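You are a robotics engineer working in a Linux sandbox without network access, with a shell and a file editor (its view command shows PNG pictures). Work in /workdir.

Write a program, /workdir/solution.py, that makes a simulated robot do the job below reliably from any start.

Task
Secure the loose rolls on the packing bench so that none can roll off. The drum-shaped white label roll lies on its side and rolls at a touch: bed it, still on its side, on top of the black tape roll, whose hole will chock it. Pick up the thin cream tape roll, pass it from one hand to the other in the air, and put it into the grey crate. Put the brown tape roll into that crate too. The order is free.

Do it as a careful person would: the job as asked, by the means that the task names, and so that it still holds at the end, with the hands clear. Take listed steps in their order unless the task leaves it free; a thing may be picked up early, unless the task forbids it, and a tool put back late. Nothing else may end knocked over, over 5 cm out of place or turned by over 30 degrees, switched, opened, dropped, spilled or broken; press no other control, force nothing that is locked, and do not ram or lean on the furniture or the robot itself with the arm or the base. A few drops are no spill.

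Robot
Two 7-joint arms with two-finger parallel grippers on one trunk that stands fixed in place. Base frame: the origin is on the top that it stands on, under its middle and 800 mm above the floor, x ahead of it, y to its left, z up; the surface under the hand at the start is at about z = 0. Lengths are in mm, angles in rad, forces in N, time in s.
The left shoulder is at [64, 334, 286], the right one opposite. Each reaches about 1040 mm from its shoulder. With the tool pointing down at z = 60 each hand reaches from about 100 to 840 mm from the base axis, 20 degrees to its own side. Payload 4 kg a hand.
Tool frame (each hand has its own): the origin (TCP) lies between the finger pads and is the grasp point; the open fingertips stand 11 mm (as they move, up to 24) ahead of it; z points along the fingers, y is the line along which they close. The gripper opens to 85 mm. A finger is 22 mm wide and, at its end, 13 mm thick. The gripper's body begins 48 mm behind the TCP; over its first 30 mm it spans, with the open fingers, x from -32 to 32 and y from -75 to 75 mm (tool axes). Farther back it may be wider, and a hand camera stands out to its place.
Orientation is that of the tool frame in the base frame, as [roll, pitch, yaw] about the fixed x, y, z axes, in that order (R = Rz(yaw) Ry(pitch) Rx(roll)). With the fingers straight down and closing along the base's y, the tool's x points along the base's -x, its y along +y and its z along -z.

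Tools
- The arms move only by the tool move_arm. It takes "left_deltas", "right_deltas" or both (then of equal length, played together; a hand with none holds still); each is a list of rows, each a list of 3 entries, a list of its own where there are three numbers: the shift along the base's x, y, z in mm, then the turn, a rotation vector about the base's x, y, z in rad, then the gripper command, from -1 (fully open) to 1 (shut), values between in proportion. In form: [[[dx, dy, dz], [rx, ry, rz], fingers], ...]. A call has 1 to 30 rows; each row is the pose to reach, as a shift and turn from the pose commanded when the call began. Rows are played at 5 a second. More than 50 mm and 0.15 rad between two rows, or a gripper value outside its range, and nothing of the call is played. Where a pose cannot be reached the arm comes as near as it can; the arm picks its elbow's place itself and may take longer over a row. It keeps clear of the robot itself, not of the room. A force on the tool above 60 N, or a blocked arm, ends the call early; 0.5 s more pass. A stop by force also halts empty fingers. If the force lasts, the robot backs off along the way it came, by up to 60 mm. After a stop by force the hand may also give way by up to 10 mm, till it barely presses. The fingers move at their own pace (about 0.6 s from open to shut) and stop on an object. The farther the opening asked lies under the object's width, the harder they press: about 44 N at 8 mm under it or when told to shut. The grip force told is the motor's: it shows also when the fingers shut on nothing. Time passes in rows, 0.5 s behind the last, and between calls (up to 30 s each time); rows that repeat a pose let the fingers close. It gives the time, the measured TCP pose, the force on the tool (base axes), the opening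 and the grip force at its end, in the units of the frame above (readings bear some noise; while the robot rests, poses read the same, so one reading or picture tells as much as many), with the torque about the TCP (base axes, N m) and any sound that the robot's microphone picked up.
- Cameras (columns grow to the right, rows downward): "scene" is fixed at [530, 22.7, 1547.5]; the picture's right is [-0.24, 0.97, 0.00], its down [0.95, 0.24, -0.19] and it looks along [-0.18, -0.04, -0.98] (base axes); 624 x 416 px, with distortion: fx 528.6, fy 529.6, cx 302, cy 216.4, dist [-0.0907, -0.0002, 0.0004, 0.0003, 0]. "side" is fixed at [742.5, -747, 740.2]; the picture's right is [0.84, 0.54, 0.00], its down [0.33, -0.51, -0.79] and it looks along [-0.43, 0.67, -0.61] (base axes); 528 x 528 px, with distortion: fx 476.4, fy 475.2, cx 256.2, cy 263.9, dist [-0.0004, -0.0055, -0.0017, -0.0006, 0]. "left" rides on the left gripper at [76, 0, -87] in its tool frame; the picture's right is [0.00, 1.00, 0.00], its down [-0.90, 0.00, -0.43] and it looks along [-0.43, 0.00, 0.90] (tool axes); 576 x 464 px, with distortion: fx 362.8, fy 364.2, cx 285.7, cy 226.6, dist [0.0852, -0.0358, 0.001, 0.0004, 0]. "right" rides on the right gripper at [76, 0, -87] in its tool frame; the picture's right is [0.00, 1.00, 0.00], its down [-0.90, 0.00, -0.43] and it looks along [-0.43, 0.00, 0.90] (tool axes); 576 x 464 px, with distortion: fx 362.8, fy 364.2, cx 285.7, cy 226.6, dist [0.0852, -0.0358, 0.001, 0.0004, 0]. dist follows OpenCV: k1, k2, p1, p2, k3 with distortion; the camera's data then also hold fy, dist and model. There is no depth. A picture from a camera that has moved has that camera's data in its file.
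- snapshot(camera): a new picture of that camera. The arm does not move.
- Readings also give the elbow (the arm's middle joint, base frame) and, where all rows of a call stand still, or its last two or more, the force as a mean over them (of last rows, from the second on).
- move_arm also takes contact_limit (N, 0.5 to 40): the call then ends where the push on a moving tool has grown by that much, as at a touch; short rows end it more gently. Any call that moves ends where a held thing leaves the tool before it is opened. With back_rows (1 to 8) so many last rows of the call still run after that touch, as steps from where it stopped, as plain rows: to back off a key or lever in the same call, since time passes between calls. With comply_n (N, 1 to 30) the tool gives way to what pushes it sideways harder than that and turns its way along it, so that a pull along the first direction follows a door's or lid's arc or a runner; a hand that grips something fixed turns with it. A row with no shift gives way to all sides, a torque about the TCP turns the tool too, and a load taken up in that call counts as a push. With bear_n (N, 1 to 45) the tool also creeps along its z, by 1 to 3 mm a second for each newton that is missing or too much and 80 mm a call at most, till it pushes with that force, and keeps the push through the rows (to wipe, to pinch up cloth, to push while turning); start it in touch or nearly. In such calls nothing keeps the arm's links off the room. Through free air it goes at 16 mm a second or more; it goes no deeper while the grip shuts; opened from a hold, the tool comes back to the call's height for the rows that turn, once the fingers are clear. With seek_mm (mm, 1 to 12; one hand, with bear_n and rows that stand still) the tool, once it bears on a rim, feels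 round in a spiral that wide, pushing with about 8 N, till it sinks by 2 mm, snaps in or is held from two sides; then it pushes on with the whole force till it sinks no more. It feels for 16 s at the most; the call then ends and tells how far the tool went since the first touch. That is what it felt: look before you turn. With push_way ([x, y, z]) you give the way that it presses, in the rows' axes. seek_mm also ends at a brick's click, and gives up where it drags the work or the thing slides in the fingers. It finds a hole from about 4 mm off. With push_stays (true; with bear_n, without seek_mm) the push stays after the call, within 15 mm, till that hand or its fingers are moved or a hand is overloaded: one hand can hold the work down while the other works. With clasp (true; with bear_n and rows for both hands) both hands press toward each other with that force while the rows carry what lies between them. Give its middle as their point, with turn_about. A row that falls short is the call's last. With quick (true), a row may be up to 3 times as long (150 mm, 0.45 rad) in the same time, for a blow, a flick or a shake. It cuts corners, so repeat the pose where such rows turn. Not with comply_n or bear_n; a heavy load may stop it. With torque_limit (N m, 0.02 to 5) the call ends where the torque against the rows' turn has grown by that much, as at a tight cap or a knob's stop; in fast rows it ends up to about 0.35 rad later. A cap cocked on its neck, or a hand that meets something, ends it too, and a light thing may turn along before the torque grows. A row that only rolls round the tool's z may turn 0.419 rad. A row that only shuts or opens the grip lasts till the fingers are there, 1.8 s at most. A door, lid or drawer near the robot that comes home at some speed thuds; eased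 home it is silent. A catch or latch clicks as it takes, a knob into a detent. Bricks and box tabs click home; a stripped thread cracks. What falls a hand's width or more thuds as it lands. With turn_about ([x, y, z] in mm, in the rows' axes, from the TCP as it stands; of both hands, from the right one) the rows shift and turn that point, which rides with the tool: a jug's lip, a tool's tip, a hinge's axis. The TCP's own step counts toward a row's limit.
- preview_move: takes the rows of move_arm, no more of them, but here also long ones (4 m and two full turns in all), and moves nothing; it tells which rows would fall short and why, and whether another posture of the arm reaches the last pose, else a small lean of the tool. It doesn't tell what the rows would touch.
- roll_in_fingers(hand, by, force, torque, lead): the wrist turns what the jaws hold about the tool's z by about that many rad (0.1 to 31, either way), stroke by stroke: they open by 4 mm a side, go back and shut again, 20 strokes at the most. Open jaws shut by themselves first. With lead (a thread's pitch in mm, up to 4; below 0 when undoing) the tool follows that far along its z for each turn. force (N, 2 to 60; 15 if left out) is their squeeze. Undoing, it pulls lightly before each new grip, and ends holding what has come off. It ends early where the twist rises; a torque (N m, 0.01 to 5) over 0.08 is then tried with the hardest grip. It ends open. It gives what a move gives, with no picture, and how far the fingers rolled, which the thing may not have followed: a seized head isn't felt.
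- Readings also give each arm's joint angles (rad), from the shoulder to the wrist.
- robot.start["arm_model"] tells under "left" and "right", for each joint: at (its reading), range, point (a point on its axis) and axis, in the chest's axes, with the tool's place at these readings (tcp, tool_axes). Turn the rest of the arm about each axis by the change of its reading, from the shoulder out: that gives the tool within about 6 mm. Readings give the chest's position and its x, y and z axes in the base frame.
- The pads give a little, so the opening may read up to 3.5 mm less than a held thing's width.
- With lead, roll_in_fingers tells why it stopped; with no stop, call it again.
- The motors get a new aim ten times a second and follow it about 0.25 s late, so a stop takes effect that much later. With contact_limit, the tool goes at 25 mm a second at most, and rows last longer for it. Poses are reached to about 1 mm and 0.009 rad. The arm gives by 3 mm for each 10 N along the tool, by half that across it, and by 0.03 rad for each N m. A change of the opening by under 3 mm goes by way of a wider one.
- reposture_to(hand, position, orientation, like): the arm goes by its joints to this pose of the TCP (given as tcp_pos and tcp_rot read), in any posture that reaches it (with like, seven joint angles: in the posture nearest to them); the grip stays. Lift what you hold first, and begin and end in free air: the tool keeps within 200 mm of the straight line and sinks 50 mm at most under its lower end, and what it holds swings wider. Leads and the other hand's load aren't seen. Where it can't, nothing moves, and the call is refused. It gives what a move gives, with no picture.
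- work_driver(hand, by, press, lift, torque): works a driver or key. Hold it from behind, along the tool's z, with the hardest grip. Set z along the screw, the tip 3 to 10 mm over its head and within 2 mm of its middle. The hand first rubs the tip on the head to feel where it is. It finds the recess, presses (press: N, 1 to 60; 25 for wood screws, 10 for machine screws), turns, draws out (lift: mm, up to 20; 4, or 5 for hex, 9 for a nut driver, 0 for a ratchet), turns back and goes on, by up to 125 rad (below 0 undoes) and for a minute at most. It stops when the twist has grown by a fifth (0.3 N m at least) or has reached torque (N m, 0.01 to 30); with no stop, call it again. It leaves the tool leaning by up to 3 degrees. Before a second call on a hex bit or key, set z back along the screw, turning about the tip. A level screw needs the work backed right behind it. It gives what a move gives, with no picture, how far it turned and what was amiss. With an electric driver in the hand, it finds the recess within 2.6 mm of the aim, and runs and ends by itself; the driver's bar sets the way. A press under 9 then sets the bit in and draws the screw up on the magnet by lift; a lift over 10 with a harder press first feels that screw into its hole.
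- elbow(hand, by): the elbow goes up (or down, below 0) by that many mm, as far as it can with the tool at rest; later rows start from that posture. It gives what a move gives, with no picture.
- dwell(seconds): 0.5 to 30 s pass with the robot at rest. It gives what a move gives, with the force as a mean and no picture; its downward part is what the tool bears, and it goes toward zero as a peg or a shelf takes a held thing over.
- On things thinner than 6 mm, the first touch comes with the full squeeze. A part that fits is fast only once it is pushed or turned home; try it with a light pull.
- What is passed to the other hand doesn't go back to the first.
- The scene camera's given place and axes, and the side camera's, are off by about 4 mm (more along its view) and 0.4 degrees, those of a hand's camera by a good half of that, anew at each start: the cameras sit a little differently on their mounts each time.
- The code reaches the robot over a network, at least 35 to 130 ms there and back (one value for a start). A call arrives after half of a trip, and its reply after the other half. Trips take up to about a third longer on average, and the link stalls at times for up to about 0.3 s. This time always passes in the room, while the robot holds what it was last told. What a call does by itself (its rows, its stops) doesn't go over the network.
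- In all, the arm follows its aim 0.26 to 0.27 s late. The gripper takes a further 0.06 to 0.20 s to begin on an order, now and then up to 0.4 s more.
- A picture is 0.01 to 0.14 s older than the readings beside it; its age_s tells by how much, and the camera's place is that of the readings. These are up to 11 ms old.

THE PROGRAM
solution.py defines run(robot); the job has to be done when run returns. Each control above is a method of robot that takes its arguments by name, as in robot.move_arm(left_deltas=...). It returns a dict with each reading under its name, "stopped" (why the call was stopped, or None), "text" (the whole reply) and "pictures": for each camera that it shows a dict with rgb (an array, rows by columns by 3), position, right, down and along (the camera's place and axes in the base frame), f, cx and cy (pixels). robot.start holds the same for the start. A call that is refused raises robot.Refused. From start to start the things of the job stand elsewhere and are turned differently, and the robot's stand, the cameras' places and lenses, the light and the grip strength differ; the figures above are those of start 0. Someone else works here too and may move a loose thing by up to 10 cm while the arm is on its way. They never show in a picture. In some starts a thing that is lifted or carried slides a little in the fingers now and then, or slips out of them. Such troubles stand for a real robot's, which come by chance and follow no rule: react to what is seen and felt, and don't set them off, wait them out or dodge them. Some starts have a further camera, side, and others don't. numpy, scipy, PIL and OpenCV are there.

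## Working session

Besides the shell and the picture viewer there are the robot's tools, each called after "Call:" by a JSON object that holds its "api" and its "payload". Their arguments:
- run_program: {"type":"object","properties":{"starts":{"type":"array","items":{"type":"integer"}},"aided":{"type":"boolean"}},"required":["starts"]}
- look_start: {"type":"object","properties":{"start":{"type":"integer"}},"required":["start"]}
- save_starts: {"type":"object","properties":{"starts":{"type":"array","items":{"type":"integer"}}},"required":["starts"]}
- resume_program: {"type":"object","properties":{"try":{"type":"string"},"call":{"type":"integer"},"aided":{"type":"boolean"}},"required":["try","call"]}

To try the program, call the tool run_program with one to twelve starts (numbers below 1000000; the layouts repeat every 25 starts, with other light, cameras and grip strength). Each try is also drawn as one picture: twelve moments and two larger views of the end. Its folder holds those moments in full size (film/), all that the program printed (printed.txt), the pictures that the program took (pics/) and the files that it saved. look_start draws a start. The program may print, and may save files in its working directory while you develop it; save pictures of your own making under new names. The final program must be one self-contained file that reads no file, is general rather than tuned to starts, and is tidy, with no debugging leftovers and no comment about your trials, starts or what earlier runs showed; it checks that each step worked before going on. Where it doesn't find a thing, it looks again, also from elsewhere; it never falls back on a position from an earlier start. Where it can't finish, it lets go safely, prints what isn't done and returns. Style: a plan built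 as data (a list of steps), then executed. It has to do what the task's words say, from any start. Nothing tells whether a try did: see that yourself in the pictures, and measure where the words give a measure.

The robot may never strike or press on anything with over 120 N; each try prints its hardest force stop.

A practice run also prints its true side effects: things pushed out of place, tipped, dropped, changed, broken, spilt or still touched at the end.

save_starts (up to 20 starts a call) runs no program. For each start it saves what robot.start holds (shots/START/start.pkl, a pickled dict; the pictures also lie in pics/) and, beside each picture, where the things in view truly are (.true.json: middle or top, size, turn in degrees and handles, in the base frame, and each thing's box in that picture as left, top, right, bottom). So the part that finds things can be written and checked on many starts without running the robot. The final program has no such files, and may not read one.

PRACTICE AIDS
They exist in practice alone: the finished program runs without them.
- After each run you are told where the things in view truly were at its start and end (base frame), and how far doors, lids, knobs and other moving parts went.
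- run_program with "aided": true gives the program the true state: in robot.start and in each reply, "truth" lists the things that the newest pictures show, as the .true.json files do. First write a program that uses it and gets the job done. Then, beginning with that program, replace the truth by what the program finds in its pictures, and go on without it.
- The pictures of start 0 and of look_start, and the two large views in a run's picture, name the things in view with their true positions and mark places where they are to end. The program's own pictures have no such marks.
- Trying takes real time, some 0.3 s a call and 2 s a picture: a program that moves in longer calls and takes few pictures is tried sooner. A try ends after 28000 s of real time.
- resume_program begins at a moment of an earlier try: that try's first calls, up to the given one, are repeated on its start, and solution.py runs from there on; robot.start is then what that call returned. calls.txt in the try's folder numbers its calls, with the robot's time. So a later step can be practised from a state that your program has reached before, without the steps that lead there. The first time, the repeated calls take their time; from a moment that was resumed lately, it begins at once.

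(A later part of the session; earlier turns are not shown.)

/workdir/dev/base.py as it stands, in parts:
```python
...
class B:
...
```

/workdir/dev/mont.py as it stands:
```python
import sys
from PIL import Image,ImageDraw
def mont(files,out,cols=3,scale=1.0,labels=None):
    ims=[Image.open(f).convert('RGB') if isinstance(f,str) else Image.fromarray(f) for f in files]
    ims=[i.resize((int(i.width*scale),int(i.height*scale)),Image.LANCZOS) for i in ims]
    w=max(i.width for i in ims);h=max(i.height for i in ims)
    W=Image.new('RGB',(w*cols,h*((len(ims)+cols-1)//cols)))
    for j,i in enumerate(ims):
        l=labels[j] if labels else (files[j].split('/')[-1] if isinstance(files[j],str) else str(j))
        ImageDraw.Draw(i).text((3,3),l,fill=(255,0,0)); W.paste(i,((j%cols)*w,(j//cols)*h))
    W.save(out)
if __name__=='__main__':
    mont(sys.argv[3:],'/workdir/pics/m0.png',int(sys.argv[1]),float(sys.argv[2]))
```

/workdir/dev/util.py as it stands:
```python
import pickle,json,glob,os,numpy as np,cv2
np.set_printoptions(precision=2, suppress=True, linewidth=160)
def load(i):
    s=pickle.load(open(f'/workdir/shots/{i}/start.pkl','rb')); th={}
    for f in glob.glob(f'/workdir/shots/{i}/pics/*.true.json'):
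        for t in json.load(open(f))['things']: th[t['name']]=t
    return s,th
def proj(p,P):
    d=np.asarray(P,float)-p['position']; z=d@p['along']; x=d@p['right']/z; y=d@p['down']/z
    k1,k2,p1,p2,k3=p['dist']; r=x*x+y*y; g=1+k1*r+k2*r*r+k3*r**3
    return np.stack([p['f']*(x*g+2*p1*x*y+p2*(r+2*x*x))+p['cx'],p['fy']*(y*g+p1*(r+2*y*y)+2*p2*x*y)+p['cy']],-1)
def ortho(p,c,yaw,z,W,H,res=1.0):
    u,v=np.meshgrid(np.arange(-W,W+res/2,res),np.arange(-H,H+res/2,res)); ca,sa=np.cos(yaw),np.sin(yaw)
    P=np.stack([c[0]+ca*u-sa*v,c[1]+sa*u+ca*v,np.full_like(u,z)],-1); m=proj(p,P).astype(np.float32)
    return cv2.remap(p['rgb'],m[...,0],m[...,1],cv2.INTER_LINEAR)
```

View /workdir/pics/m0.png

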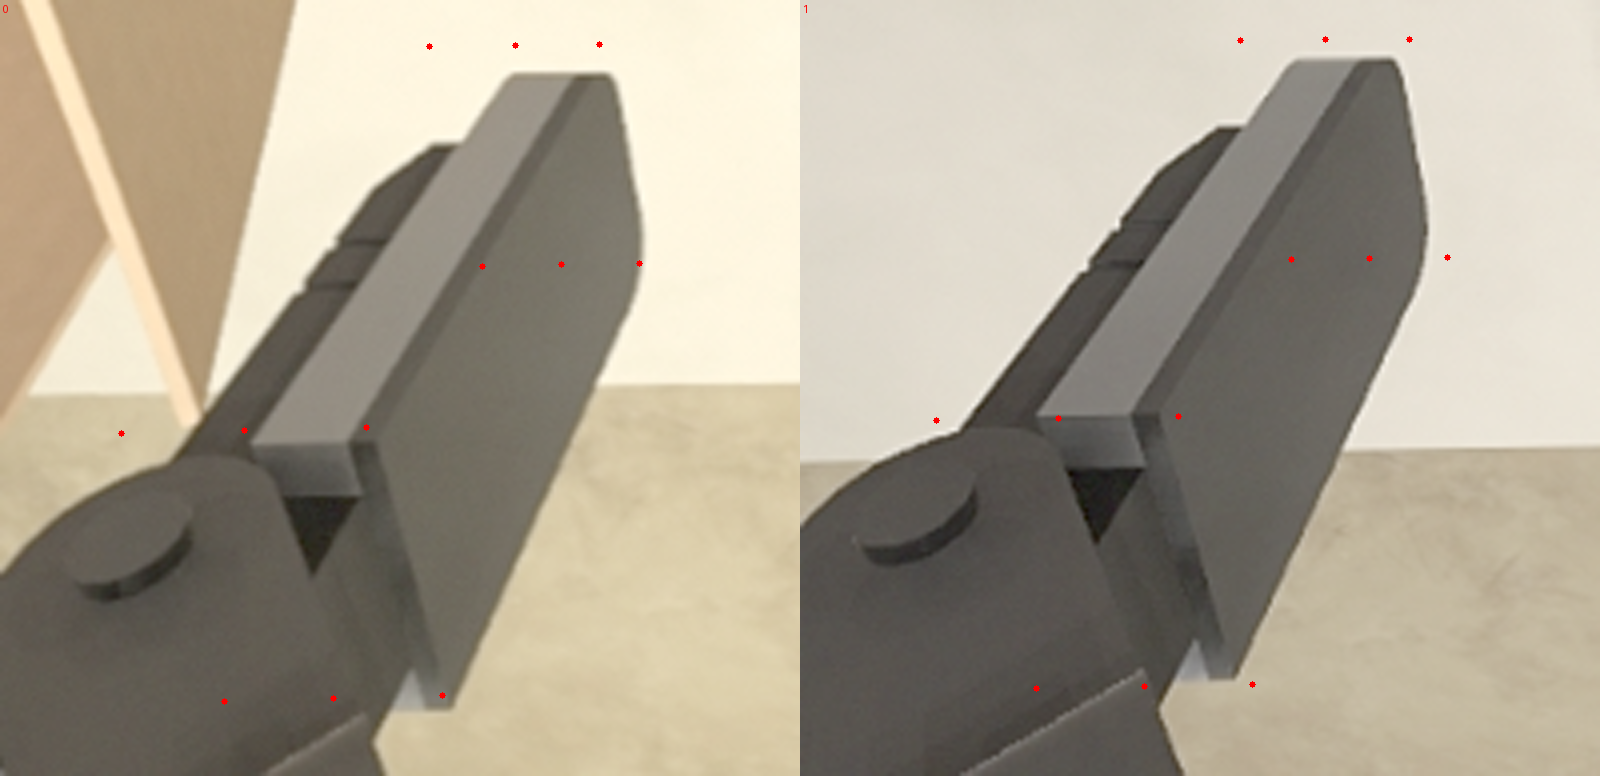

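```bash
cd /workdir/dev; cat > p1_geometry.py <<'E'
"""Secures the loose rolls on the packing bench.

The cream tape roll is picked up, passed to the other hand and set down in the crate, the brown
roll follows it, and the label roll is bedded on the black roll.  Things are found by fitting
their outlines to camera pictures; moves are planned on a model of the arms and of what was seen.
Lengths are in mm and angles in rad; a pose is a 4 x 4 matrix in the base frame.
"""
from dataclasses import dataclass, replace
from itertools import product
from typing import Callable

import cv2
import numpy as np
from scipy.spatial.transform import Rotation

# ---------------------------------------------------------------------------- geometry

X, Y, UP = np.eye(3)
TURN = 2 * np.pi
DEG = np.pi / 180


def unit(v):
    return v / np.maximum(np.linalg.norm(v, axis=-1, keepdims=True), 1e-9)


def dot(a, b):
    return (a * b).sum(-1)


def rotation(vector):
    return cv2.Rodrigues(np.asarray(vector, float))[0]


def rotvec(matrix):
    return Rotation.from_matrix(matrix).as_rotvec()


def across(axis):
    """Two unit vectors square to an axis, or to each of many; the first is horizontal."""
    first = unit(np.cross(axis, UP) + np.where(np.abs(axis[..., 2:]) > 0.9999, X, 0.0))
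    second = unit(np.cross(axis, first))
    return np.cross(second, axis), second


def heading(angle):
    return np.stack([np.cos(angle), np.sin(angle), np.zeros_like(angle)], -1)


def make_pose(position, axes):
    pose = np.eye(4)
    pose[:3, :3], pose[:3, 3] = axes, position
    return pose


def tool_pose(position, closing, pointing):
    return make_pose(position, np.column_stack([np.cross(closing, pointing), closing, pointing]))


def shifted(pose, shift):
    return make_pose(pose[:3, 3] + shift, pose[:3, :3])


def backed(pose, distance):
    """The pose drawn back along its fingers."""
    return shifted(pose, -distance * pose[:3, 2])


def raised(pose, height):
    return shifted(pose, UP * max(0.0, height - pose[2, 3]))


def transform(pose, points):
    return points @ pose[:3, :3].T + pose[:3, 3]


def gap(a, b):
    """Distance and angle between two poses."""
    cosine = (np.sum(a[:3, :3] * b[:3, :3]) - 1) / 2
    return np.linalg.norm(a[:3, 3] - b[:3, 3]), np.arccos(np.clip(cosine, -1, 1))


def close(a, b, distance, angle):
    return bool(np.all(np.array(gap(a, b)) <= (distance, angle)))


def between(a, b, step, spin=0.0):
    """Poses after a up to b on a straight line, with an extra turn about the vertical."""
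    shift, turn = b[:3, 3] - a[:3, 3], rotvec(b[:3, :3] @ a[:3, :3].T)
    count = max(np.linalg.norm(shift) / step, np.linalg.norm(turn + spin * UP) / 0.09, 1)
    parts = np.linspace(0, 1, int(np.ceil(count)) + 1)[1:]
    return [make_pose(a[:3, 3] + s * shift, rotation(s * spin * UP) @ rotation(s * turn) @ a[:3, :3])
            for s in parts]


def corner_distance(a, b):
    """Signed distance to the solid in which both signed distances are negative."""
    return np.hypot(np.maximum(a, 0), np.maximum(b, 0)) + np.minimum(np.maximum(a, b), 0)


# ---------------------------------------------------------------------------- the things


@dataclass(frozen=True)
class Kind:
    """A hollow cylinder: outer radius, radii of its card core and its hole, length."""
    name: str
    radius: float
    core: float
    hole: float
    length: float


CREAM = Kind("cream tape roll", 56.0, 41.2, 38.0, 25.0)
BROWN = Kind("brown tape roll", 53.0, 41.2, 38.0, 48.0)
BLACK = Kind("black tape roll", 57.5, 41.2, 38.0, 48.0)
LABEL = Kind("label roll", 40.0, 15.0, 12.7, 94.0)
KINDS = (CREAM, BROWN, BLACK, LABEL)


@dataclass(frozen=True, eq=False)
class Roll:
    kind: Kind
    centre: np.ndarray
    axis: np.ndarray
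    score: float = 0.0

    def moved(self, pose):
        return replace(self, centre=transform(pose, self.centre), axis=pose[:3, :3] @ self.axis)

    def distance(self, points):
        offset = points - self.centre
        along = offset @ self.axis
        out = np.linalg.norm(offset - along[:, None] * self.axis, axis=1)
        return corner_distance(np.maximum(out - self.kind.radius, self.kind.hole - out),
                               np.abs(along) - self.kind.length / 2)

    @property
    def tilt(self):
        """Angle of the axis from the vertical."""
        return np.arccos(min(1.0, abs(self.axis[2])))

    @property
    def drop(self):
        """Height of the centre over the lowest point."""
        return self.kind.radius * np.sin(self.tilt) + self.kind.length / 2 * np.cos(self.tilt)

    def balls(self):
        """Spheres (x, y, z, radius) that fill the roll."""
        kind = self.kind
        size = min((kind.radius - kind.hole) / 2, 12.0)
        first, second = across(self.axis)
        ends = np.linspace(-1, 1, 2 + int(kind.length // 40)) * (kind.length / 2 - size)
        return np.array([[*self.centre + t * self.axis
                          + (kind.radius - size) * (np.cos(a) * first + np.sin(a) * second), size]
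                         for t, a in product(ends, np.arange(16) * TURN / 16)])


@dataclass(frozen=True, eq=False)
class Crate:
    centre: np.ndarray
    axis: np.ndarray
    score: float = 0.0
    OUTER, INNER = (200.0, 150.0), (186.5, 137.0)
    HEIGHT, FLOOR, LIP, WALL = 180.0, 4.5, 40.0, 7.0

    def outside(self, points, half):
        """Signed horizontal distance to a rectangle with these half sizes."""
        offset = points - self.centre
        return corner_distance(np.abs(offset @ self.axis) - half[0],
                               np.abs(offset @ np.cross(UP, self.axis)) - half[1])

    def distance(self, points):
        inner, height = self.outside(points, self.INNER), points[:, 2] - self.HEIGHT
        wall = corner_distance(np.maximum(-inner, inner - self.WALL), height)
        lip = corner_distance(np.maximum(-inner, self.outside(points, self.OUTER)),
                              np.maximum(height, -height - self.LIP))
        return np.minimum(wall, lip)

    def contains(self, roll):
        return bool(self.outside(roll.centre, self.INNER) < 0 and roll.centre[2] < self.HEIGHT - 50)


class Carton:
    """The open cardboard carton: its footprint as seen, with room for its outward flaps."""
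    CELL, ORIGIN, CELLS = 10.0, np.array([-200.0, -1000.0]), (120, 200)
    WALLS, FLAPS, OVERHANG = 240.0, 385.0, 62.0

    @classmethod
    def grid(cls):
        x, y = np.indices(cls.CELLS) * cls.CELL + cls.ORIGIN[:, None, None]
        return np.stack([x, y, np.zeros_like(x)], -1)

    def __init__(self, footprint):
        self.reach = cv2.distanceTransform((~footprint).astype(np.uint8), cv2.DIST_L2, 5) * self.CELL

    def distance(self, points):
        cell = np.clip(np.rint((points[:, :2] - self.ORIGIN) / self.CELL), 0, np.array(self.CELLS) - 1)
        flat = self.reach[tuple(cell.astype(int).T)] - self.CELL / 2
        overhang = np.interp(points[:, 2], [self.WALLS, self.FLAPS], [0, self.OVERHANG])
        return corner_distance(flat - overhang, points[:, 2] - self.FLAPS)


E
cat > p2_vision.py <<'E'
# ---------------------------------------------------------------------------- vision


def blur(image, sigma):
    return cv2.GaussianBlur(image, (0, 0), sigma)


class View:
    """One picture with its camera, its edges, and its colours relative to the bench."""

    def __init__(self, picture, screens, white=None, shift=0.0):
        self.rgb = np.asarray(picture["rgb"], np.float32)
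        self.position = np.asarray(picture["position"], float) + shift
        self.axes = np.column_stack([picture["right"], picture["down"], picture["along"]])
        self.focal = np.array([picture["f"], picture.get("fy", picture["f"])])
        self.middle = np.array([picture["cx"], picture["cy"]])
        self.lens = np.asarray(picture.get("dist", np.zeros(5)), float)
        self.open = self._unscreened(screens)
        self.white = self._bench_colour() if white is None else white
        red, green, blue = np.moveaxis(np.log((blur(self.rgb, 0.7) + 4) / (self.white + 4)), -1, 0)
        self.red, self.yellow, self.light = red - green, green - blue, green
        self._sharp = self._edge_field()
        self._fields = {}

    def project(self, points):
        """Pixels of points; those beside or behind the camera fall far outside the picture."""
        local = (points - self.position) @ self.axes
        depth = np.maximum(local[..., 2], 1e-3)
        x, y = np.clip(local[..., 0] / depth, -3, 3), np.clip(local[..., 1] / depth, -3, 3)
        k1, k2, p1, p2, k3 = self.lens
        r = np.minimum(x * x + y * y, 1.5)
        radial = 1 + r * (k1 + r * (k2 + r * k3))
        return np.stack([x * radial + 2 * p1 * x * y + p2 * (r + 2 * x * x),
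                         y * radial + 2 * p2 * x * y + p1 * (r + 2 * y * y)], -1) * self.focal + self.middle

    def pixel_size(self, point):
        return max((point - self.position) @ self.axes[:, 2], 60.0) / self.focal[0]

    @staticmethod
    def sample(image, pixels):
        """Bilinear readings of a map at pixels of any array shape; 0 outside the picture."""
        flat = pixels.reshape(-1, 2).astype(np.float32)
        table = np.pad(flat, ((0, -len(flat) % 1024), (0, 0))).reshape(-1, 1024, 2)
        values = cv2.remap(image.astype(np.float32, copy=False), table, None, cv2.INTER_LINEAR)
        return values.reshape(-1, *image.shape[2:])[:len(flat)].reshape(pixels.shape[:-1] + image.shape[2:])

    def shows(self, points):
        return self.sample(self.open, self.project(points)) > 0.5

    def edges(self, sigma):
        """Edge directions as (cos, sin) of twice the normal's angle, and where the view is open."""
        sigma = 0.6 * 1.4 ** np.clip(np.rint(np.log(sigma / 0.6) / np.log(1.4)), 0, 9)
        if sigma not in self._fields:
            self._fields[sigma] = np.dstack([blur(self._sharp, sigma) * self.open[..., None], self.open])
        return self._fields[sigma]

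    def _unscreened(self, balls):
        mask = np.zeros(self.rgb.shape[:2], np.float32)
        mask[2:-2, 2:-2] = 1
        for ball in balls:
            sight = ball[:3] - self.position
            if sight @ self.axes[:, 2] > ball[3]:
                first, second = across(unit(sight))
                angles = np.arange(12)[:, None] * TURN / 12
                outline = self.project(ball[:3] + ball[3] * (np.cos(angles) * first + np.sin(angles) * second))
                cv2.fillConvexPoly(mask, np.rint(outline).astype(np.int32), 0)
        return mask

    def _bench_colour(self):
        pixels = self.rgb[(self.open > 0) & (self.rgb.max(-1) < 252)]
        low, high = np.percentile(pixels[:, 1], [60, 90])
        return np.median(pixels[(pixels[:, 1] >= low) & (pixels[:, 1] <= high)], axis=0)

    def _edge_field(self):
        smooth = blur(self.rgb, 0.7)
        gx, gy = cv2.Scharr(smooth, -1, 1, 0) / 32, cv2.Scharr(smooth, -1, 0, 1) / 32
        xx, yy, xy = (gx * gx).mean(-1), (gy * gy).mean(-1), (gx * gy).mean(-1)
        slope = np.sqrt(xx + yy)
        ridge = np.maximum(slope - blur(slope, 2.0), 0)
        strength = ridge / (cv2.dilate(ridge, np.ones((3, 3), np.uint8)) + 1.2)
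        return np.dstack([xx - yy, 2 * xy]) * (strength / (xx + yy + 1e-6))[..., None]


def edge_score(view, outline, sigma, needed=0.6):
    """How well each of many outlines (points, tangents, weights) lies on the picture's edges."""
    points, tangents, weights = outline
    pixels = view.project(points)
    du, dv = np.moveaxis(view.project(points + 0.2 * tangents) - pixels, -1, 0)
    field = view.sample(view.edges(sigma), pixels)
    match = (field[..., 0] * (dv * dv - du * du) - 2 * field[..., 1] * du * dv) / (du * du + dv * dv + 1e-9)
    return dot(weights, match) / np.maximum(dot(weights, field[..., 2]), needed * weights.sum(-1) + 1e-9)


def roll_outline(kind, centres, axes, eye, count):
    """The edges of a roll that face the eye, for many placings at once."""
    axes = axes * np.where(dot(eye - centres, axes) < 0, -1, 1)[:, None]
    first, second = across(axes)
    angles = (np.arange(count) + 0.5)[:, None] * TURN / count
    out = np.cos(angles) * first[:, None] + np.sin(angles) * second[:, None]
    around = np.cos(angles) * second[:, None] - np.sin(angles) * first[:, None]
    half = (axes * kind.length / 2)[:, None]
    near, far = centres[:, None] + half, centres[:, None] - half
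    height = dot(eye - near, axes[:, None])
    aside = eye - near - height[..., None] * axes[:, None]
    facing = dot(aside, out)
    face = np.clip(12 * height / np.linalg.norm(eye - near, axis=-1), 0, 1) * np.ones(count)
    wall = (facing > kind.radius) * 1.0
    share = (kind.length / (np.maximum(height, 0) + kind.length))[..., None]
    through = np.linalg.norm((1 - share) * kind.hole * out + share * aside, axis=-1) < kind.hole - 1
    inner = 0.7 * kind.hole / 38
    parts = [(near + kind.radius * out, around, np.maximum(face, wall)),
             (far + kind.radius * out, around, wall),
             (near + kind.core * out, around, inner * face),
             (near + kind.hole * out, around, inner * face),
             (far + kind.hole * out, around, inner * face * through)]
    distance = np.linalg.norm(aside, axis=-1, keepdims=True)
    cosine = np.minimum(kind.radius / np.maximum(distance, 1e-6), 1)
    steps = np.linspace(-0.9, 0.9, max(2, round(count * kind.length / TURN / kind.radius)))[:, None]
    for side in (-1, 1):
        flank = cosine * unit(aside) + side * np.sqrt(1 - cosine ** 2) * np.cross(axes[:, None], unit(aside))
        line = centres[:, None] + kind.radius * flank + steps * half
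        slant = np.clip(2 * (distance - kind.radius) / (np.abs(height)[..., None] + kind.length), 0, 1)
        parts.append((line, np.broadcast_to(axes[:, None], line.shape), slant[..., 0] * np.ones(len(steps))))
    return [np.concatenate(part, axis=1) for part in zip(*parts)]


def crate_outline(centres, axes, count):
    """The outer and inner edges of the crate's rim, for many placings at once."""
    steps = np.linspace(-0.88, 0.88, count)[:, None]
    ways = axes[:, None], np.cross(UP, axes)[:, None]
    points, tangents = [], []
    for half, i, side in product((Crate.OUTER, Crate.INNER), (0, 1), (-1, 1)):
        points.append(centres[:, None] + Crate.HEIGHT * UP + side * half[i] * ways[i]
                      + steps * half[1 - i] * ways[1 - i])
        tangents.append(np.broadcast_to(ways[1 - i], points[-1].shape))
    points = np.concatenate(points, axis=1)
    return points, np.concatenate(tangents, axis=1), np.ones(points.shape[:2])


def colour_share(view, mask, points):
    """For each row of points, the share of the visible ones that lie in the mask."""
    pixels = view.project(points)
    seen = view.sample(view.open, pixels)
    return dot(view.sample(mask, pixels), seen) / np.maximum(seen.sum(-1), 0.3 * seen.shape[-1])


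def roll_colour(view, kind, centres, axes):
    """From 0 to 1: whether the picture has this roll's colour at each of many placings."""
    red, yellow, light = view.red, view.yellow, view.light
    mask, needed = {
        CREAM: lambda: ((light > -0.6) & (red < 0.09) & (yellow > -0.12) & (yellow < 0.2), 0.85),
        BROWN: lambda: ((red > 0.15) & (yellow > 0.33), 0.3),
        BLACK: lambda: ((light < -0.42) & (red < 0.09) & (yellow < 0.13), 0.65),
        LABEL: lambda: ((red < 0.09) & ((light > -0.15) | ((light > -0.7) & (yellow > 0.14))), 0.7),
    }[kind]()
    sight = view.position - centres
    axes = axes * np.where(dot(sight, axes) < 0, -1, 1)[:, None]
    first, second = across(axes)
    angles = np.arange(12)[:, None] * TURN / 12
    out = np.cos(angles) * first[:, None] + np.sin(angles) * second[:, None]
    face = (centres + axes * kind.length / 2)[:, None] + (kind.radius + kind.core) / 2 * out
    towards = unit(sight - dot(sight, axes)[:, None] * axes)[:, None]
    wall = (centres[:, None] + kind.radius * unit(towards + 0.7 * out)
            + 0.35 * kind.length * np.cos(5 * angles) * axes[:, None])
    frontal = np.clip(2 * dot(unit(sight), axes) - 0.4, 0, 1)
    share = frontal * colour_share(view, mask, face) + (1 - frontal) * colour_share(view, mask, wall)
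    return np.minimum(share / needed, 1)


def climb(score, spread, pixel, rounds=12, tries=140):
    """The offset that gives the best score, by the cross-entropy method from coarse to fine."""
    random = np.random.default_rng(0)
    spread = np.asarray(spread, float)
    mean, shape = np.zeros(len(spread)), np.eye(len(spread))
    for sigma in np.geomspace(max(0.5 * spread[:3].max() / pixel, 0.6), 0.6, rounds):
        draws = mean + random.standard_normal((tries, len(spread))) @ np.linalg.cholesky(shape).T
        draws[0] = mean
        best = draws[np.argsort(-score(draws * spread, sigma))[:tries // 8]]
        centred = best - mean
        mean, shape = best.mean(0), 0.25 * shape + 0.75 * centred.T @ centred / len(best)
    return mean * spread


def nudged(thing, offsets):
    """Centres and axes of a thing under many offsets (shift, rotation vector)."""
    return thing.centre + offsets[:, :3], Rotation.from_rotvec(offsets[:, 3:]).apply(thing.axis)


def fit_roll(view, guess, shift, lift, tip, needed=0.6):
    """The roll's best fit near a guess that may be off sideways, in height and in tilt."""
    def score(offsets, sigma):
        outline = roll_outline(guess.kind, *nudged(guess, offsets), view.position, 40)
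        return edge_score(view, outline, sigma, needed)

    pixel = view.pixel_size(guess.centre)
    swing = max(tip, 6 * DEG) if guess.tilt > 10 * DEG else tip
    offset = climb(score, [shift, shift, lift, tip, tip, swing], pixel, 16 if tip else 11)[None]
    centres, axes = nudged(guess, offset)
    quality = score(offset, 0.6) * roll_colour(view, guess.kind, centres, axes)
    return Roll(guess.kind, centres[0], axes[0], float(quality[0]))


def peaks(centres, scores, count, apart):
    """Indices of the best scores whose places keep a distance."""
    scores, chosen = scores.copy(), []
    while len(chosen) < count and len(scores) and scores.max() > 0:
        chosen.append(int(scores.argmax()))
        scores[np.linalg.norm(centres - centres[chosen[-1]], axis=1) < apart] = 0
    return chosen


def in_batches(function, *arrays, size=4000):
    return np.concatenate([function(*(a[i:i + size] for a in arrays))
                           for i in range(0, len(arrays[0]), size)] or [np.zeros(0)])


def places(middle, reach, step):
    x, y = np.meshgrid(*(np.arange(m - r, m + r + 1, step) for m, r in zip(middle, np.ones(2) * reach)))
    return np.stack([x.ravel(), y.ravel(), np.zeros(x.size)], -1)


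def search_roll(view, kind, middle, reach, tilt, floor=0.0, free=False):
    """The best fit of a roll that rests at about this tilt on a floor, anywhere in a region."""
    height = floor + Roll(kind, UP, np.cos(tilt) * UP + np.sin(tilt) * X).drop
    step = 4.0 if tilt == 0 else 7.0
    spots = places(middle, reach, step) + height * UP
    spots = spots[view.sample(np.ones_like(view.open), view.project(spots)) > 0.5]
    if not len(spots):
        return None
    yaws = np.arange(0, np.pi if tilt > 85 * DEG else TURN, 12 * DEG if tilt else TURN)
    ways = np.cos(tilt) * UP + np.sin(tilt) * heading(yaws)
    centres, axes = np.repeat(spots, len(ways), axis=0), np.tile(ways, (len(spots), 1))
    colours = in_batches(lambda c, a: roll_colour(view, kind, c, a), centres, axes, size=20000)
    centres, axes, colours = (a[colours > 0.7] for a in (centres, axes, colours))
    sigma = 0.55 * step / view.pixel_size(np.median(spots, axis=0))
    scores = colours * in_batches(
        lambda c, a: edge_score(view, roll_outline(kind, c, a, view.position, 14), sigma), centres, axes)
    fits = [fit_roll(view, Roll(kind, centres[i], axes[i]), step, 8.0 if free else 2.0, 8 * DEG * free)
            for i in peaks(centres, scores, 4, 15.0)]
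    return max(fits, key=lambda fit: fit.score, default=None)


def fit_crate(view, guess, shift, needed=0.6):
    def score(offsets, sigma):
        return edge_score(view, crate_outline(*nudged(guess, offsets), 20), sigma, needed)

    offset = climb(score, [shift, shift, 2, 0, 0, shift / 200], view.pixel_size(guess.centre + Crate.HEIGHT * UP))
    centres, axes = nudged(guess, offset[None])
    return Crate(centres[0], axes[0], float(score(offset[None], 0.6)[0]))


def search_crate(view, middle, reach):
    """The best fit of a grey crate anywhere in a region."""
    grey = ((view.yellow < -0.02) & (view.light < -0.1)) | ((view.yellow < 0.06) & (view.light < -0.5))
    spots = places(middle, reach, 10.0)
    disc = np.concatenate([r * heading(np.arange(10) * TURN / 10) for r in (60, 125)]) + Crate.HEIGHT * UP
    spots = spots[colour_share(view, grey, spots[:, None] + disc) > 0.5]
    if not len(spots):
        return None
    ways = heading(np.arange(0, np.pi, 4 * DEG))
    centres, axes = np.repeat(spots, len(ways), axis=0), np.tile(ways, (len(spots), 1))
    sigma = 5 / view.pixel_size(np.median(spots, axis=0) + Crate.HEIGHT * UP)
    scores = in_batches(lambda c, a: edge_score(view, crate_outline(c, a, 6), sigma), centres, axes)
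    fits = [fit_crate(view, Crate(centres[i], axes[i]), 6.0) for i in peaks(centres, scores, 8, 12.0)]
    return max(fits, key=lambda fit: fit.score, default=None)


def find_carton(views):
    """The bench cells that look like cardboard in some view and like bare bench in none."""
    grid = Carton.grid()
    card, bare = np.zeros(Carton.CELLS, bool), np.zeros(Carton.CELLS, bool)
    for view in views:
        pixels = view.project(grid)
        card |= view.sample(view.open * (view.red > 0.14) * (view.yellow > 0.15), pixels) > 0.5
        bare |= view.sample(view.open * (view.red < 0.06) * (view.light > -0.3), pixels) > 0.5
    solid = cv2.morphologyEx((card & ~bare).astype(np.uint8), cv2.MORPH_CLOSE, np.ones((3, 3), np.uint8))
    _, blobs, stats, _ = cv2.connectedComponentsWithStats(
        cv2.morphologyEx(solid, cv2.MORPH_OPEN, np.ones((3, 3), np.uint8)))
    large = np.flatnonzero(stats[1:, cv2.CC_STAT_AREA] * Carton.CELL ** 2 > 200 ** 2) + 1
    return Carton(np.isin(blobs, large))


def camera_offset(view, pose, opening):
    """How far a hand camera sits from its given place (tool axes), told by the open pads in its picture."""
    half, points, tangents = opening / 2, [], []
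    for side in (-1, 1):
        for start, end in (((-11, half, -22), (-11, half, 4)), ((11, half + 7.2, -10), (11, half + 7.2, 7)),
                           ((-6, half, 11), (6, half, 11)), ((11, half + 1, -26.5), (11, half + 6, -26.5))):
            start, end = np.array([start, end]) * [1, side, 1]
            points.append(np.linspace(start, end, 12))
            tangents.append(np.tile(unit(end - start), (12, 1)))
    points, tangents = np.concatenate(points), np.concatenate(tangents) @ pose[:3, :3].T

    def score(offsets, sigma):
        seen = transform(pose, points - offsets[:, None])
        return edge_score(view, (seen, tangents, np.ones(seen.shape[:2])), sigma)

    offset = climb(score, [3.0, 3.0, 3.0], 0.25, rounds=18, tries=240)
    return offset, float(score(offset[None], 0.6)[0])


E
cat p1_geometry.py p2_vision.py > lib.py; cat > t1.py <<'E'
from util import *
import lib,time
from lib import *
O=[]
for i in range(0,40,2):
    s,th=load(i)
    for h in('left','right'):
        T=make_pose(s[h+'_tcp_pos'],Rotation.from_euler('xyz',s[h+'_tcp_rot']).as_matrix())
        v=View(s['pictures'][h],[]); o,sc=camera_offset(v,T,85.0); O.append([*o,sc])
O=np.array(O); print(O.T, O.mean(0),O.std(0))
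E
python3 t1.py
```

```text
[[ 0.19 -0.29 -0.34 -1.61 -3.21  0.94  0.15  2.65  2.16 -2.06  1.29 -0.55  0.22  0.65 -0.75 -0.81  0.53 -1.55  0.22  0.4  -3.9  -0.51 -3.73 -0.45  4.71  1.1
  -0.49 -0.71  0.44 -1.08 -1.23 -1.69  4.32  2.84 -1.6   1.03  4.17 -0.88  0.85 -0.37]
 [ 0.06 -1.36 -0.63  3.4   5.29 -0.46 -0.5   1.95 -0.26 -3.96  2.14 -0.98  1.35  0.01 -0.58 -0.    0.17  1.15  1.56 -1.05  0.63 -2.52  0.46  1.58  2.07  0.49
   1.79  1.94  2.13  2.92  0.28  1.15  0.29 -0.54 -0.17 -3.94  0.05  0.82  2.93  0.99]
 [-2.11  0.98  1.41 -0.12  8.43  1.25 -4.31 -1.87 -3.45  0.78 -0.19  0.91 -2.14 -1.16  3.31 -1.18  1.6   3.95  1.48 -0.69  2.67 -1.69  0.7  -1.55 -2.88  0.26
  -1.33 -1.49 -1.75 -1.7  -1.08 -0.57 -0.41 -1.34 -2.89 -2.29 -3.33  2.29 -2.45 -2.23]
 [ 0.44  0.43  0.39  0.47  0.4   0.41  0.47  0.44  0.46  0.45  0.41  0.46  0.44  0.45  0.46  0.47  0.39  0.46  0.46  0.46  0.47  0.46  0.41  0.41  0.45  0.49
   0.46  0.45  0.45  0.46  0.43  0.43  0.46  0.45  0.4   0.4   0.44  0.44  0.4   0.45]] [ 0.03  0.52 -0.4   0.44] [1.91 1.77 2.36 0.02]
```

```bash
cd /workdir/dev; cat > p3_arm.py <<'E'
# ---------------------------------------------------------------------------- arm and hand

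OPEN = 85.0
ROOMY = np.array([0.45, 0.3, 0.45, 0.08, 0.45, 0.2, 0.45])  # kept from the joints' ends, by choice
TIGHT = np.array([0.1, 0.1, 0.1, 0.03, 0.1, 0.05, 0.1])  # ... and at the least


def fingertip(opening):
    """How far the fingertips stand ahead of the TCP."""
    return np.sqrt(57.0 ** 2 - (opening / 2 - 5.2) ** 2) - 32.1


def finger_balls(opening):
    """Spheres (x, y, z, radius) that cover the fingers, in tool axes."""
    half, tip = opening / 2, fingertip(opening)
    pad = [(5, half + 6, tip - z, 6.5) for z in (6.5, 15, 24, 33)]
    return np.array([(sx * x, sy * y, z, r) for (x, y, z, r), sx, sy in product(pad, (-1, 1), (-1, 1))])


def body_balls(opening):
    """Spheres that cover the finger links, the gripper's body, its camera and the wrist."""
    half, tip = opening / 2, fingertip(opening)
    joint, root = np.array([half + 23, tip - 51]), np.array([57.0 + 0.06 * opening, -66 - 0.22 * opening])
    links = [(7, half + 9, tip - 45, 9)] + [(6, *(joint + s * (root - joint)), 11) for s in (0, 0.33, 0.67, 1)]
    links += [(8, 36, -82, 24), (8, 12, -82, 24)]
    paired = [(sx * x, sy * y, z, r) for (x, y, z, r), sx, sy in product(links, (-1, 1), (-1, 1))]
    camera = [(82, -9, -99, 23), (82, 9, -99, 23), (52, 0, -112, 18)]
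    wrist = [(0, 0, -112, 43)] + [(0, 0, -z, 49) for z in (145, 180, 215, 250)] + [(0, 0, -305, 66)]
    return np.array(paired + camera + wrist + [(52, y, -168, 27) for y in (-24, 0, 24)])


def carried(balls, poses):
    """Spheres given in tool axes, placed at each of some poses."""
    poses = np.reshape(poses, (-1, 4, 4))
    centres = np.einsum("pij,bj->pbi", poses[:, :3, :3], balls[:, :3]) + poses[:, None, :3, 3]
    return np.column_stack([centres.reshape(-1, 3), np.tile(balls[:, 3], len(poses))])


class Arm:
    """The kinematics of one arm."""

    def __init__(self, start, side):
        model = start["arm_model"][side]
        chest = make_pose(start["chest position"], np.array(start["chest axes"]).T)
        self.zero, self.range = np.array(model["at"]), np.array(model["range"])
        self.points = transform(chest, np.array(model["point"]))
        self.axes = unit(np.array(model["axis"]) @ chest[:3, :3].T)
        self.tool = chest @ make_pose(model["tcp"], np.array(model["tool_axes"]).T)
        self.wrist = np.linalg.norm(self.points[5] - self.tool[:3, 3])

    def forward(self, joints):
        """The tool's pose, a point on each joint's axis, and the axes."""
        turn, shift = np.eye(3), np.zeros(3)
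        points, axes = np.empty((2, 7, 3))
        for i, change in enumerate(joints - self.zero):
            points[i], axes[i] = turn @ self.points[i] + shift, turn @ self.axes[i]
            turn = turn @ rotation(self.axes[i] * change)
            shift = points[i] - turn @ self.points[i]
        return make_pose(shift, turn) @ self.tool, points, axes

    def _step(self, joints, goal, drift):
        pose, points, axes = self.forward(joints)
        jacobian = np.vstack([np.cross(axes, pose[:3, 3] - points).T / 1000, axes.T])
        error = np.append((goal[:3, 3] - pose[:3, 3]) / 1000, rotvec(goal[:3, :3] @ pose[:3, :3].T))
        change = drift + jacobian.T @ np.linalg.solve(jacobian @ jacobian.T + 1e-5 * np.eye(6),
                                                      error - jacobian @ drift)
        return joints + change * min(1.0, 0.4 / max(np.abs(change).max(), 1e-9)), np.linalg.norm(error)

    def follow(self, joints, poses, margin):
        """The postures that the controller goes through along poses, or None if one is out of reach."""
        postures = []
        for pose in poses:
            for _ in range(3):
                joints, error = self._step(joints, pose, np.zeros(7))
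            room = np.minimum(joints - self.range[:, 0], self.range[:, 1] - joints)
            if error > 0.002 or np.any(room < margin):
                return None
            postures.append(joints)
        return postures

    def posture(self, pose, swivel):
        """An elbow-up posture for a pose, with the upper arm twisted by about this angle."""
        out = backed(pose, self.wrist)[:3, 3] - self.points[0]
        joints = np.array([np.arctan2(out[1], out[0]) * self.axes[0, 2], 0.5, 0, 1.5, 0, 1.1, 0])
        for strength in [0.5] * 30 + [0.0] * 3:
            joints, _ = self._step(joints, pose, strength * (swivel - joints[2]) * np.eye(7)[2])
        return (joints + np.pi) % TURN - np.pi

    def spans(self, pose):
        """Whether the wrist would be neither too near the shoulder nor too far from it."""
        return 262 < np.linalg.norm(backed(pose, self.wrist)[:3, 3] - self.points[1]) < 722

    def balls(self, joints):
        """Spheres that cover the upper arm and the forearm."""
        points = self.forward(joints)[1]
        centres = np.concatenate([np.linspace(points[1], points[3], 8), np.linspace(points[3], points[5], 7)[1:]])
        return np.column_stack([centres, np.full(len(centres), 60.0)])

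    def column(self):
        """Spheres that cover the arm's fixed foot."""
        return np.array([[*self.points[0, :2], z, 55.0] for z in np.linspace(0, self.points[1, 2], 7)])


E
cat p1_geometry.py p2_vision.py p3_arm.py > lib.py; cat > t2.py <<'E'
from util import *
from lib import *
from mont import mont
def robot_balls(s,S=None):
    out={}
    for h in('left','right'):
        a=Arm(S or s,h); T=make_pose(s[h+'_tcp_pos'],Rotation.from_euler('xyz',s[h+'_tcp_rot']).as_matrix()); w=s[h+'_opening']
        out[h]=carried(np.vstack([finger_balls(w),body_balls(w)]),T); out[h+'arm']=np.vstack([a.balls(np.array(s[h+'_joint angles'])),a.column()])
    return out
if __name__=='__main__':
  ims=[]
  for i,c in((0,'side'),(7,'scene'),(7,'side'),(5,'right')):
    s,th=load(i); B=robot_balls(s)
    v=View(s['pictures'][c],np.vstack(list(B.values())) if c!='right' else B['right'][:16+20]); im=cv2.resize(s['pictures'][c]['rgb'],None,fx=1.5,fy=1.5)
    cs,_=cv2.findContours(cv2.resize((v.open<.5).astype(np.uint8),None,fx=1.5,fy=1.5),cv2.RETR_LIST,cv2.CHAIN_APPROX_NONE); cv2.drawContours(im,cs,-1,(255,0,0),1); ims.append(im[:700,:820]); print(v.white)
  mont(ims,'/workdir/pics/m0.png',2)
  print(fingertip(85),fingertip(0),fingertip(20))
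E
python3 t2.py
```

```text
[229. 220. 188.]
[211. 201. 170.]
[221. 199. 160.]
[196. 186. 165.]
11.001160077195138 24.662311439898218 24.697535157786554
```

View /workdir/pics/m0.png

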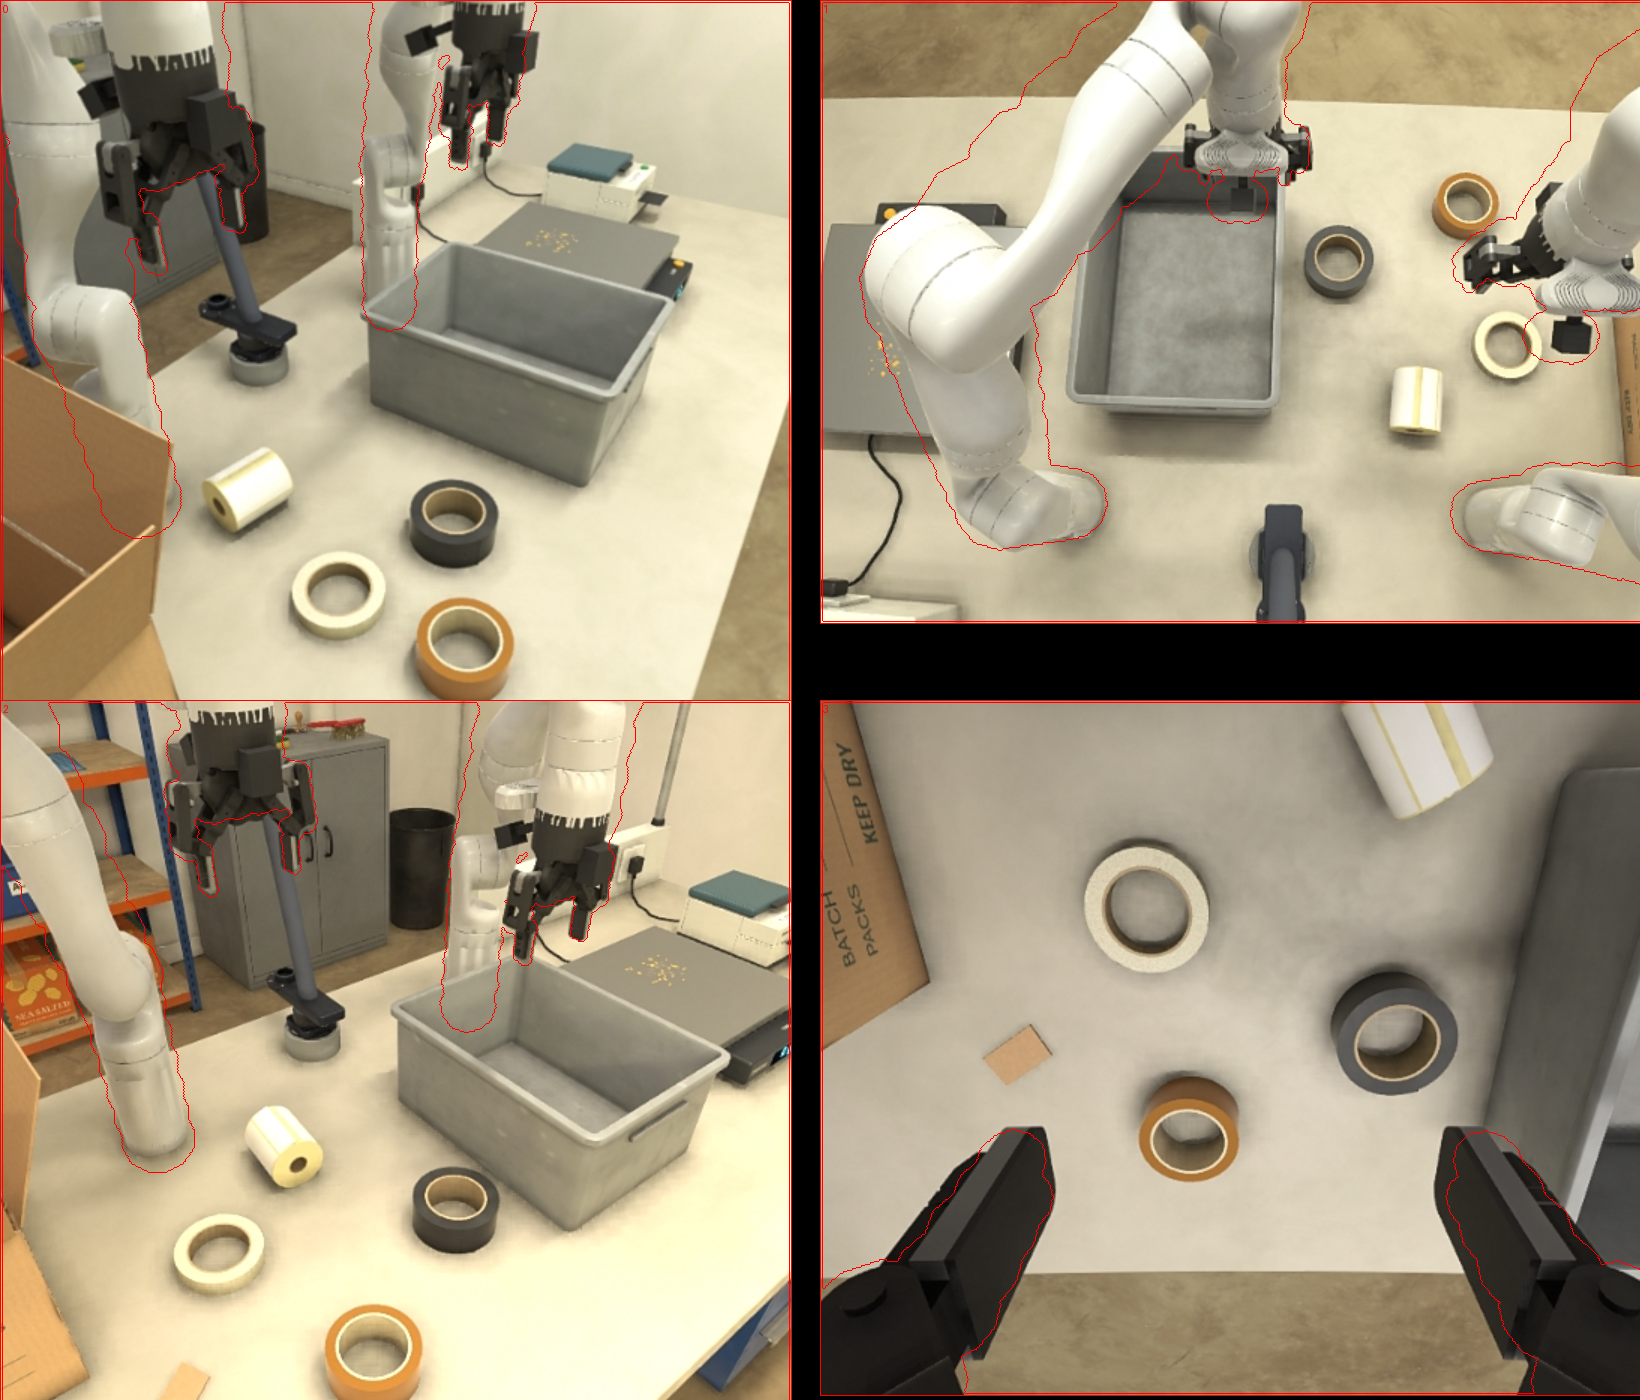

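```bash
cd /workdir/dev; python3 - <<'E'
from util import *
from mont import mont
from scipy.spatial.transform import Rotation as Rot
ims=[]
C=[]
for i in range(40):
    s,th=load(i); p=s['pictures']['side']
    for h in('left','right'):
        t=np.array(s[h+'_tcp_pos']); u=proj(p,np.array([t+[0,0,200],t])); d=p['position']-t
        if u.min()>5 and u.max()<520: C.append((abs(d[0])/np.linalg.norm(d),i,h))
C.sort()
for _,i,h in C[:3]:
    s,th=load(i); p=s['pictures']['side']; R=Rot.from_euler('xyz',s[h+'_tcp_rot']).as_matrix(); t=np.array(s[h+'_tcp_pos']); print(R.T@(p['position']-t))
    x,z=np.meshgrid(np.arange(-130,130,.5),np.arange(-260,40,.5)); P=t+x[...,None]*R[:,0]+z[...,None]*R[:,2]; m=proj(p,P).astype(np.float32)
    im=cv2.remap((255*(p['rgb']/255.)**.6).astype(np.uint8),m[...,0],m[...,1],cv2.INTER_CUBIC)
    for X in range(-100,101,25):
        for Z in range(-250,1,25): cv2.circle(im,((X+130)*2,(Z+260)*2),2 if X%50 or Z%50 else 3,(255,0,0),-1)
    ims.append(im)
mont(ims,'/workdir/pics/m0.png',3)
E
```

```text
[-318.64 -584.69 -549.36]
[-480.7  -484.26 -785.11]
[-441.87 -720.29 -382.67]
```

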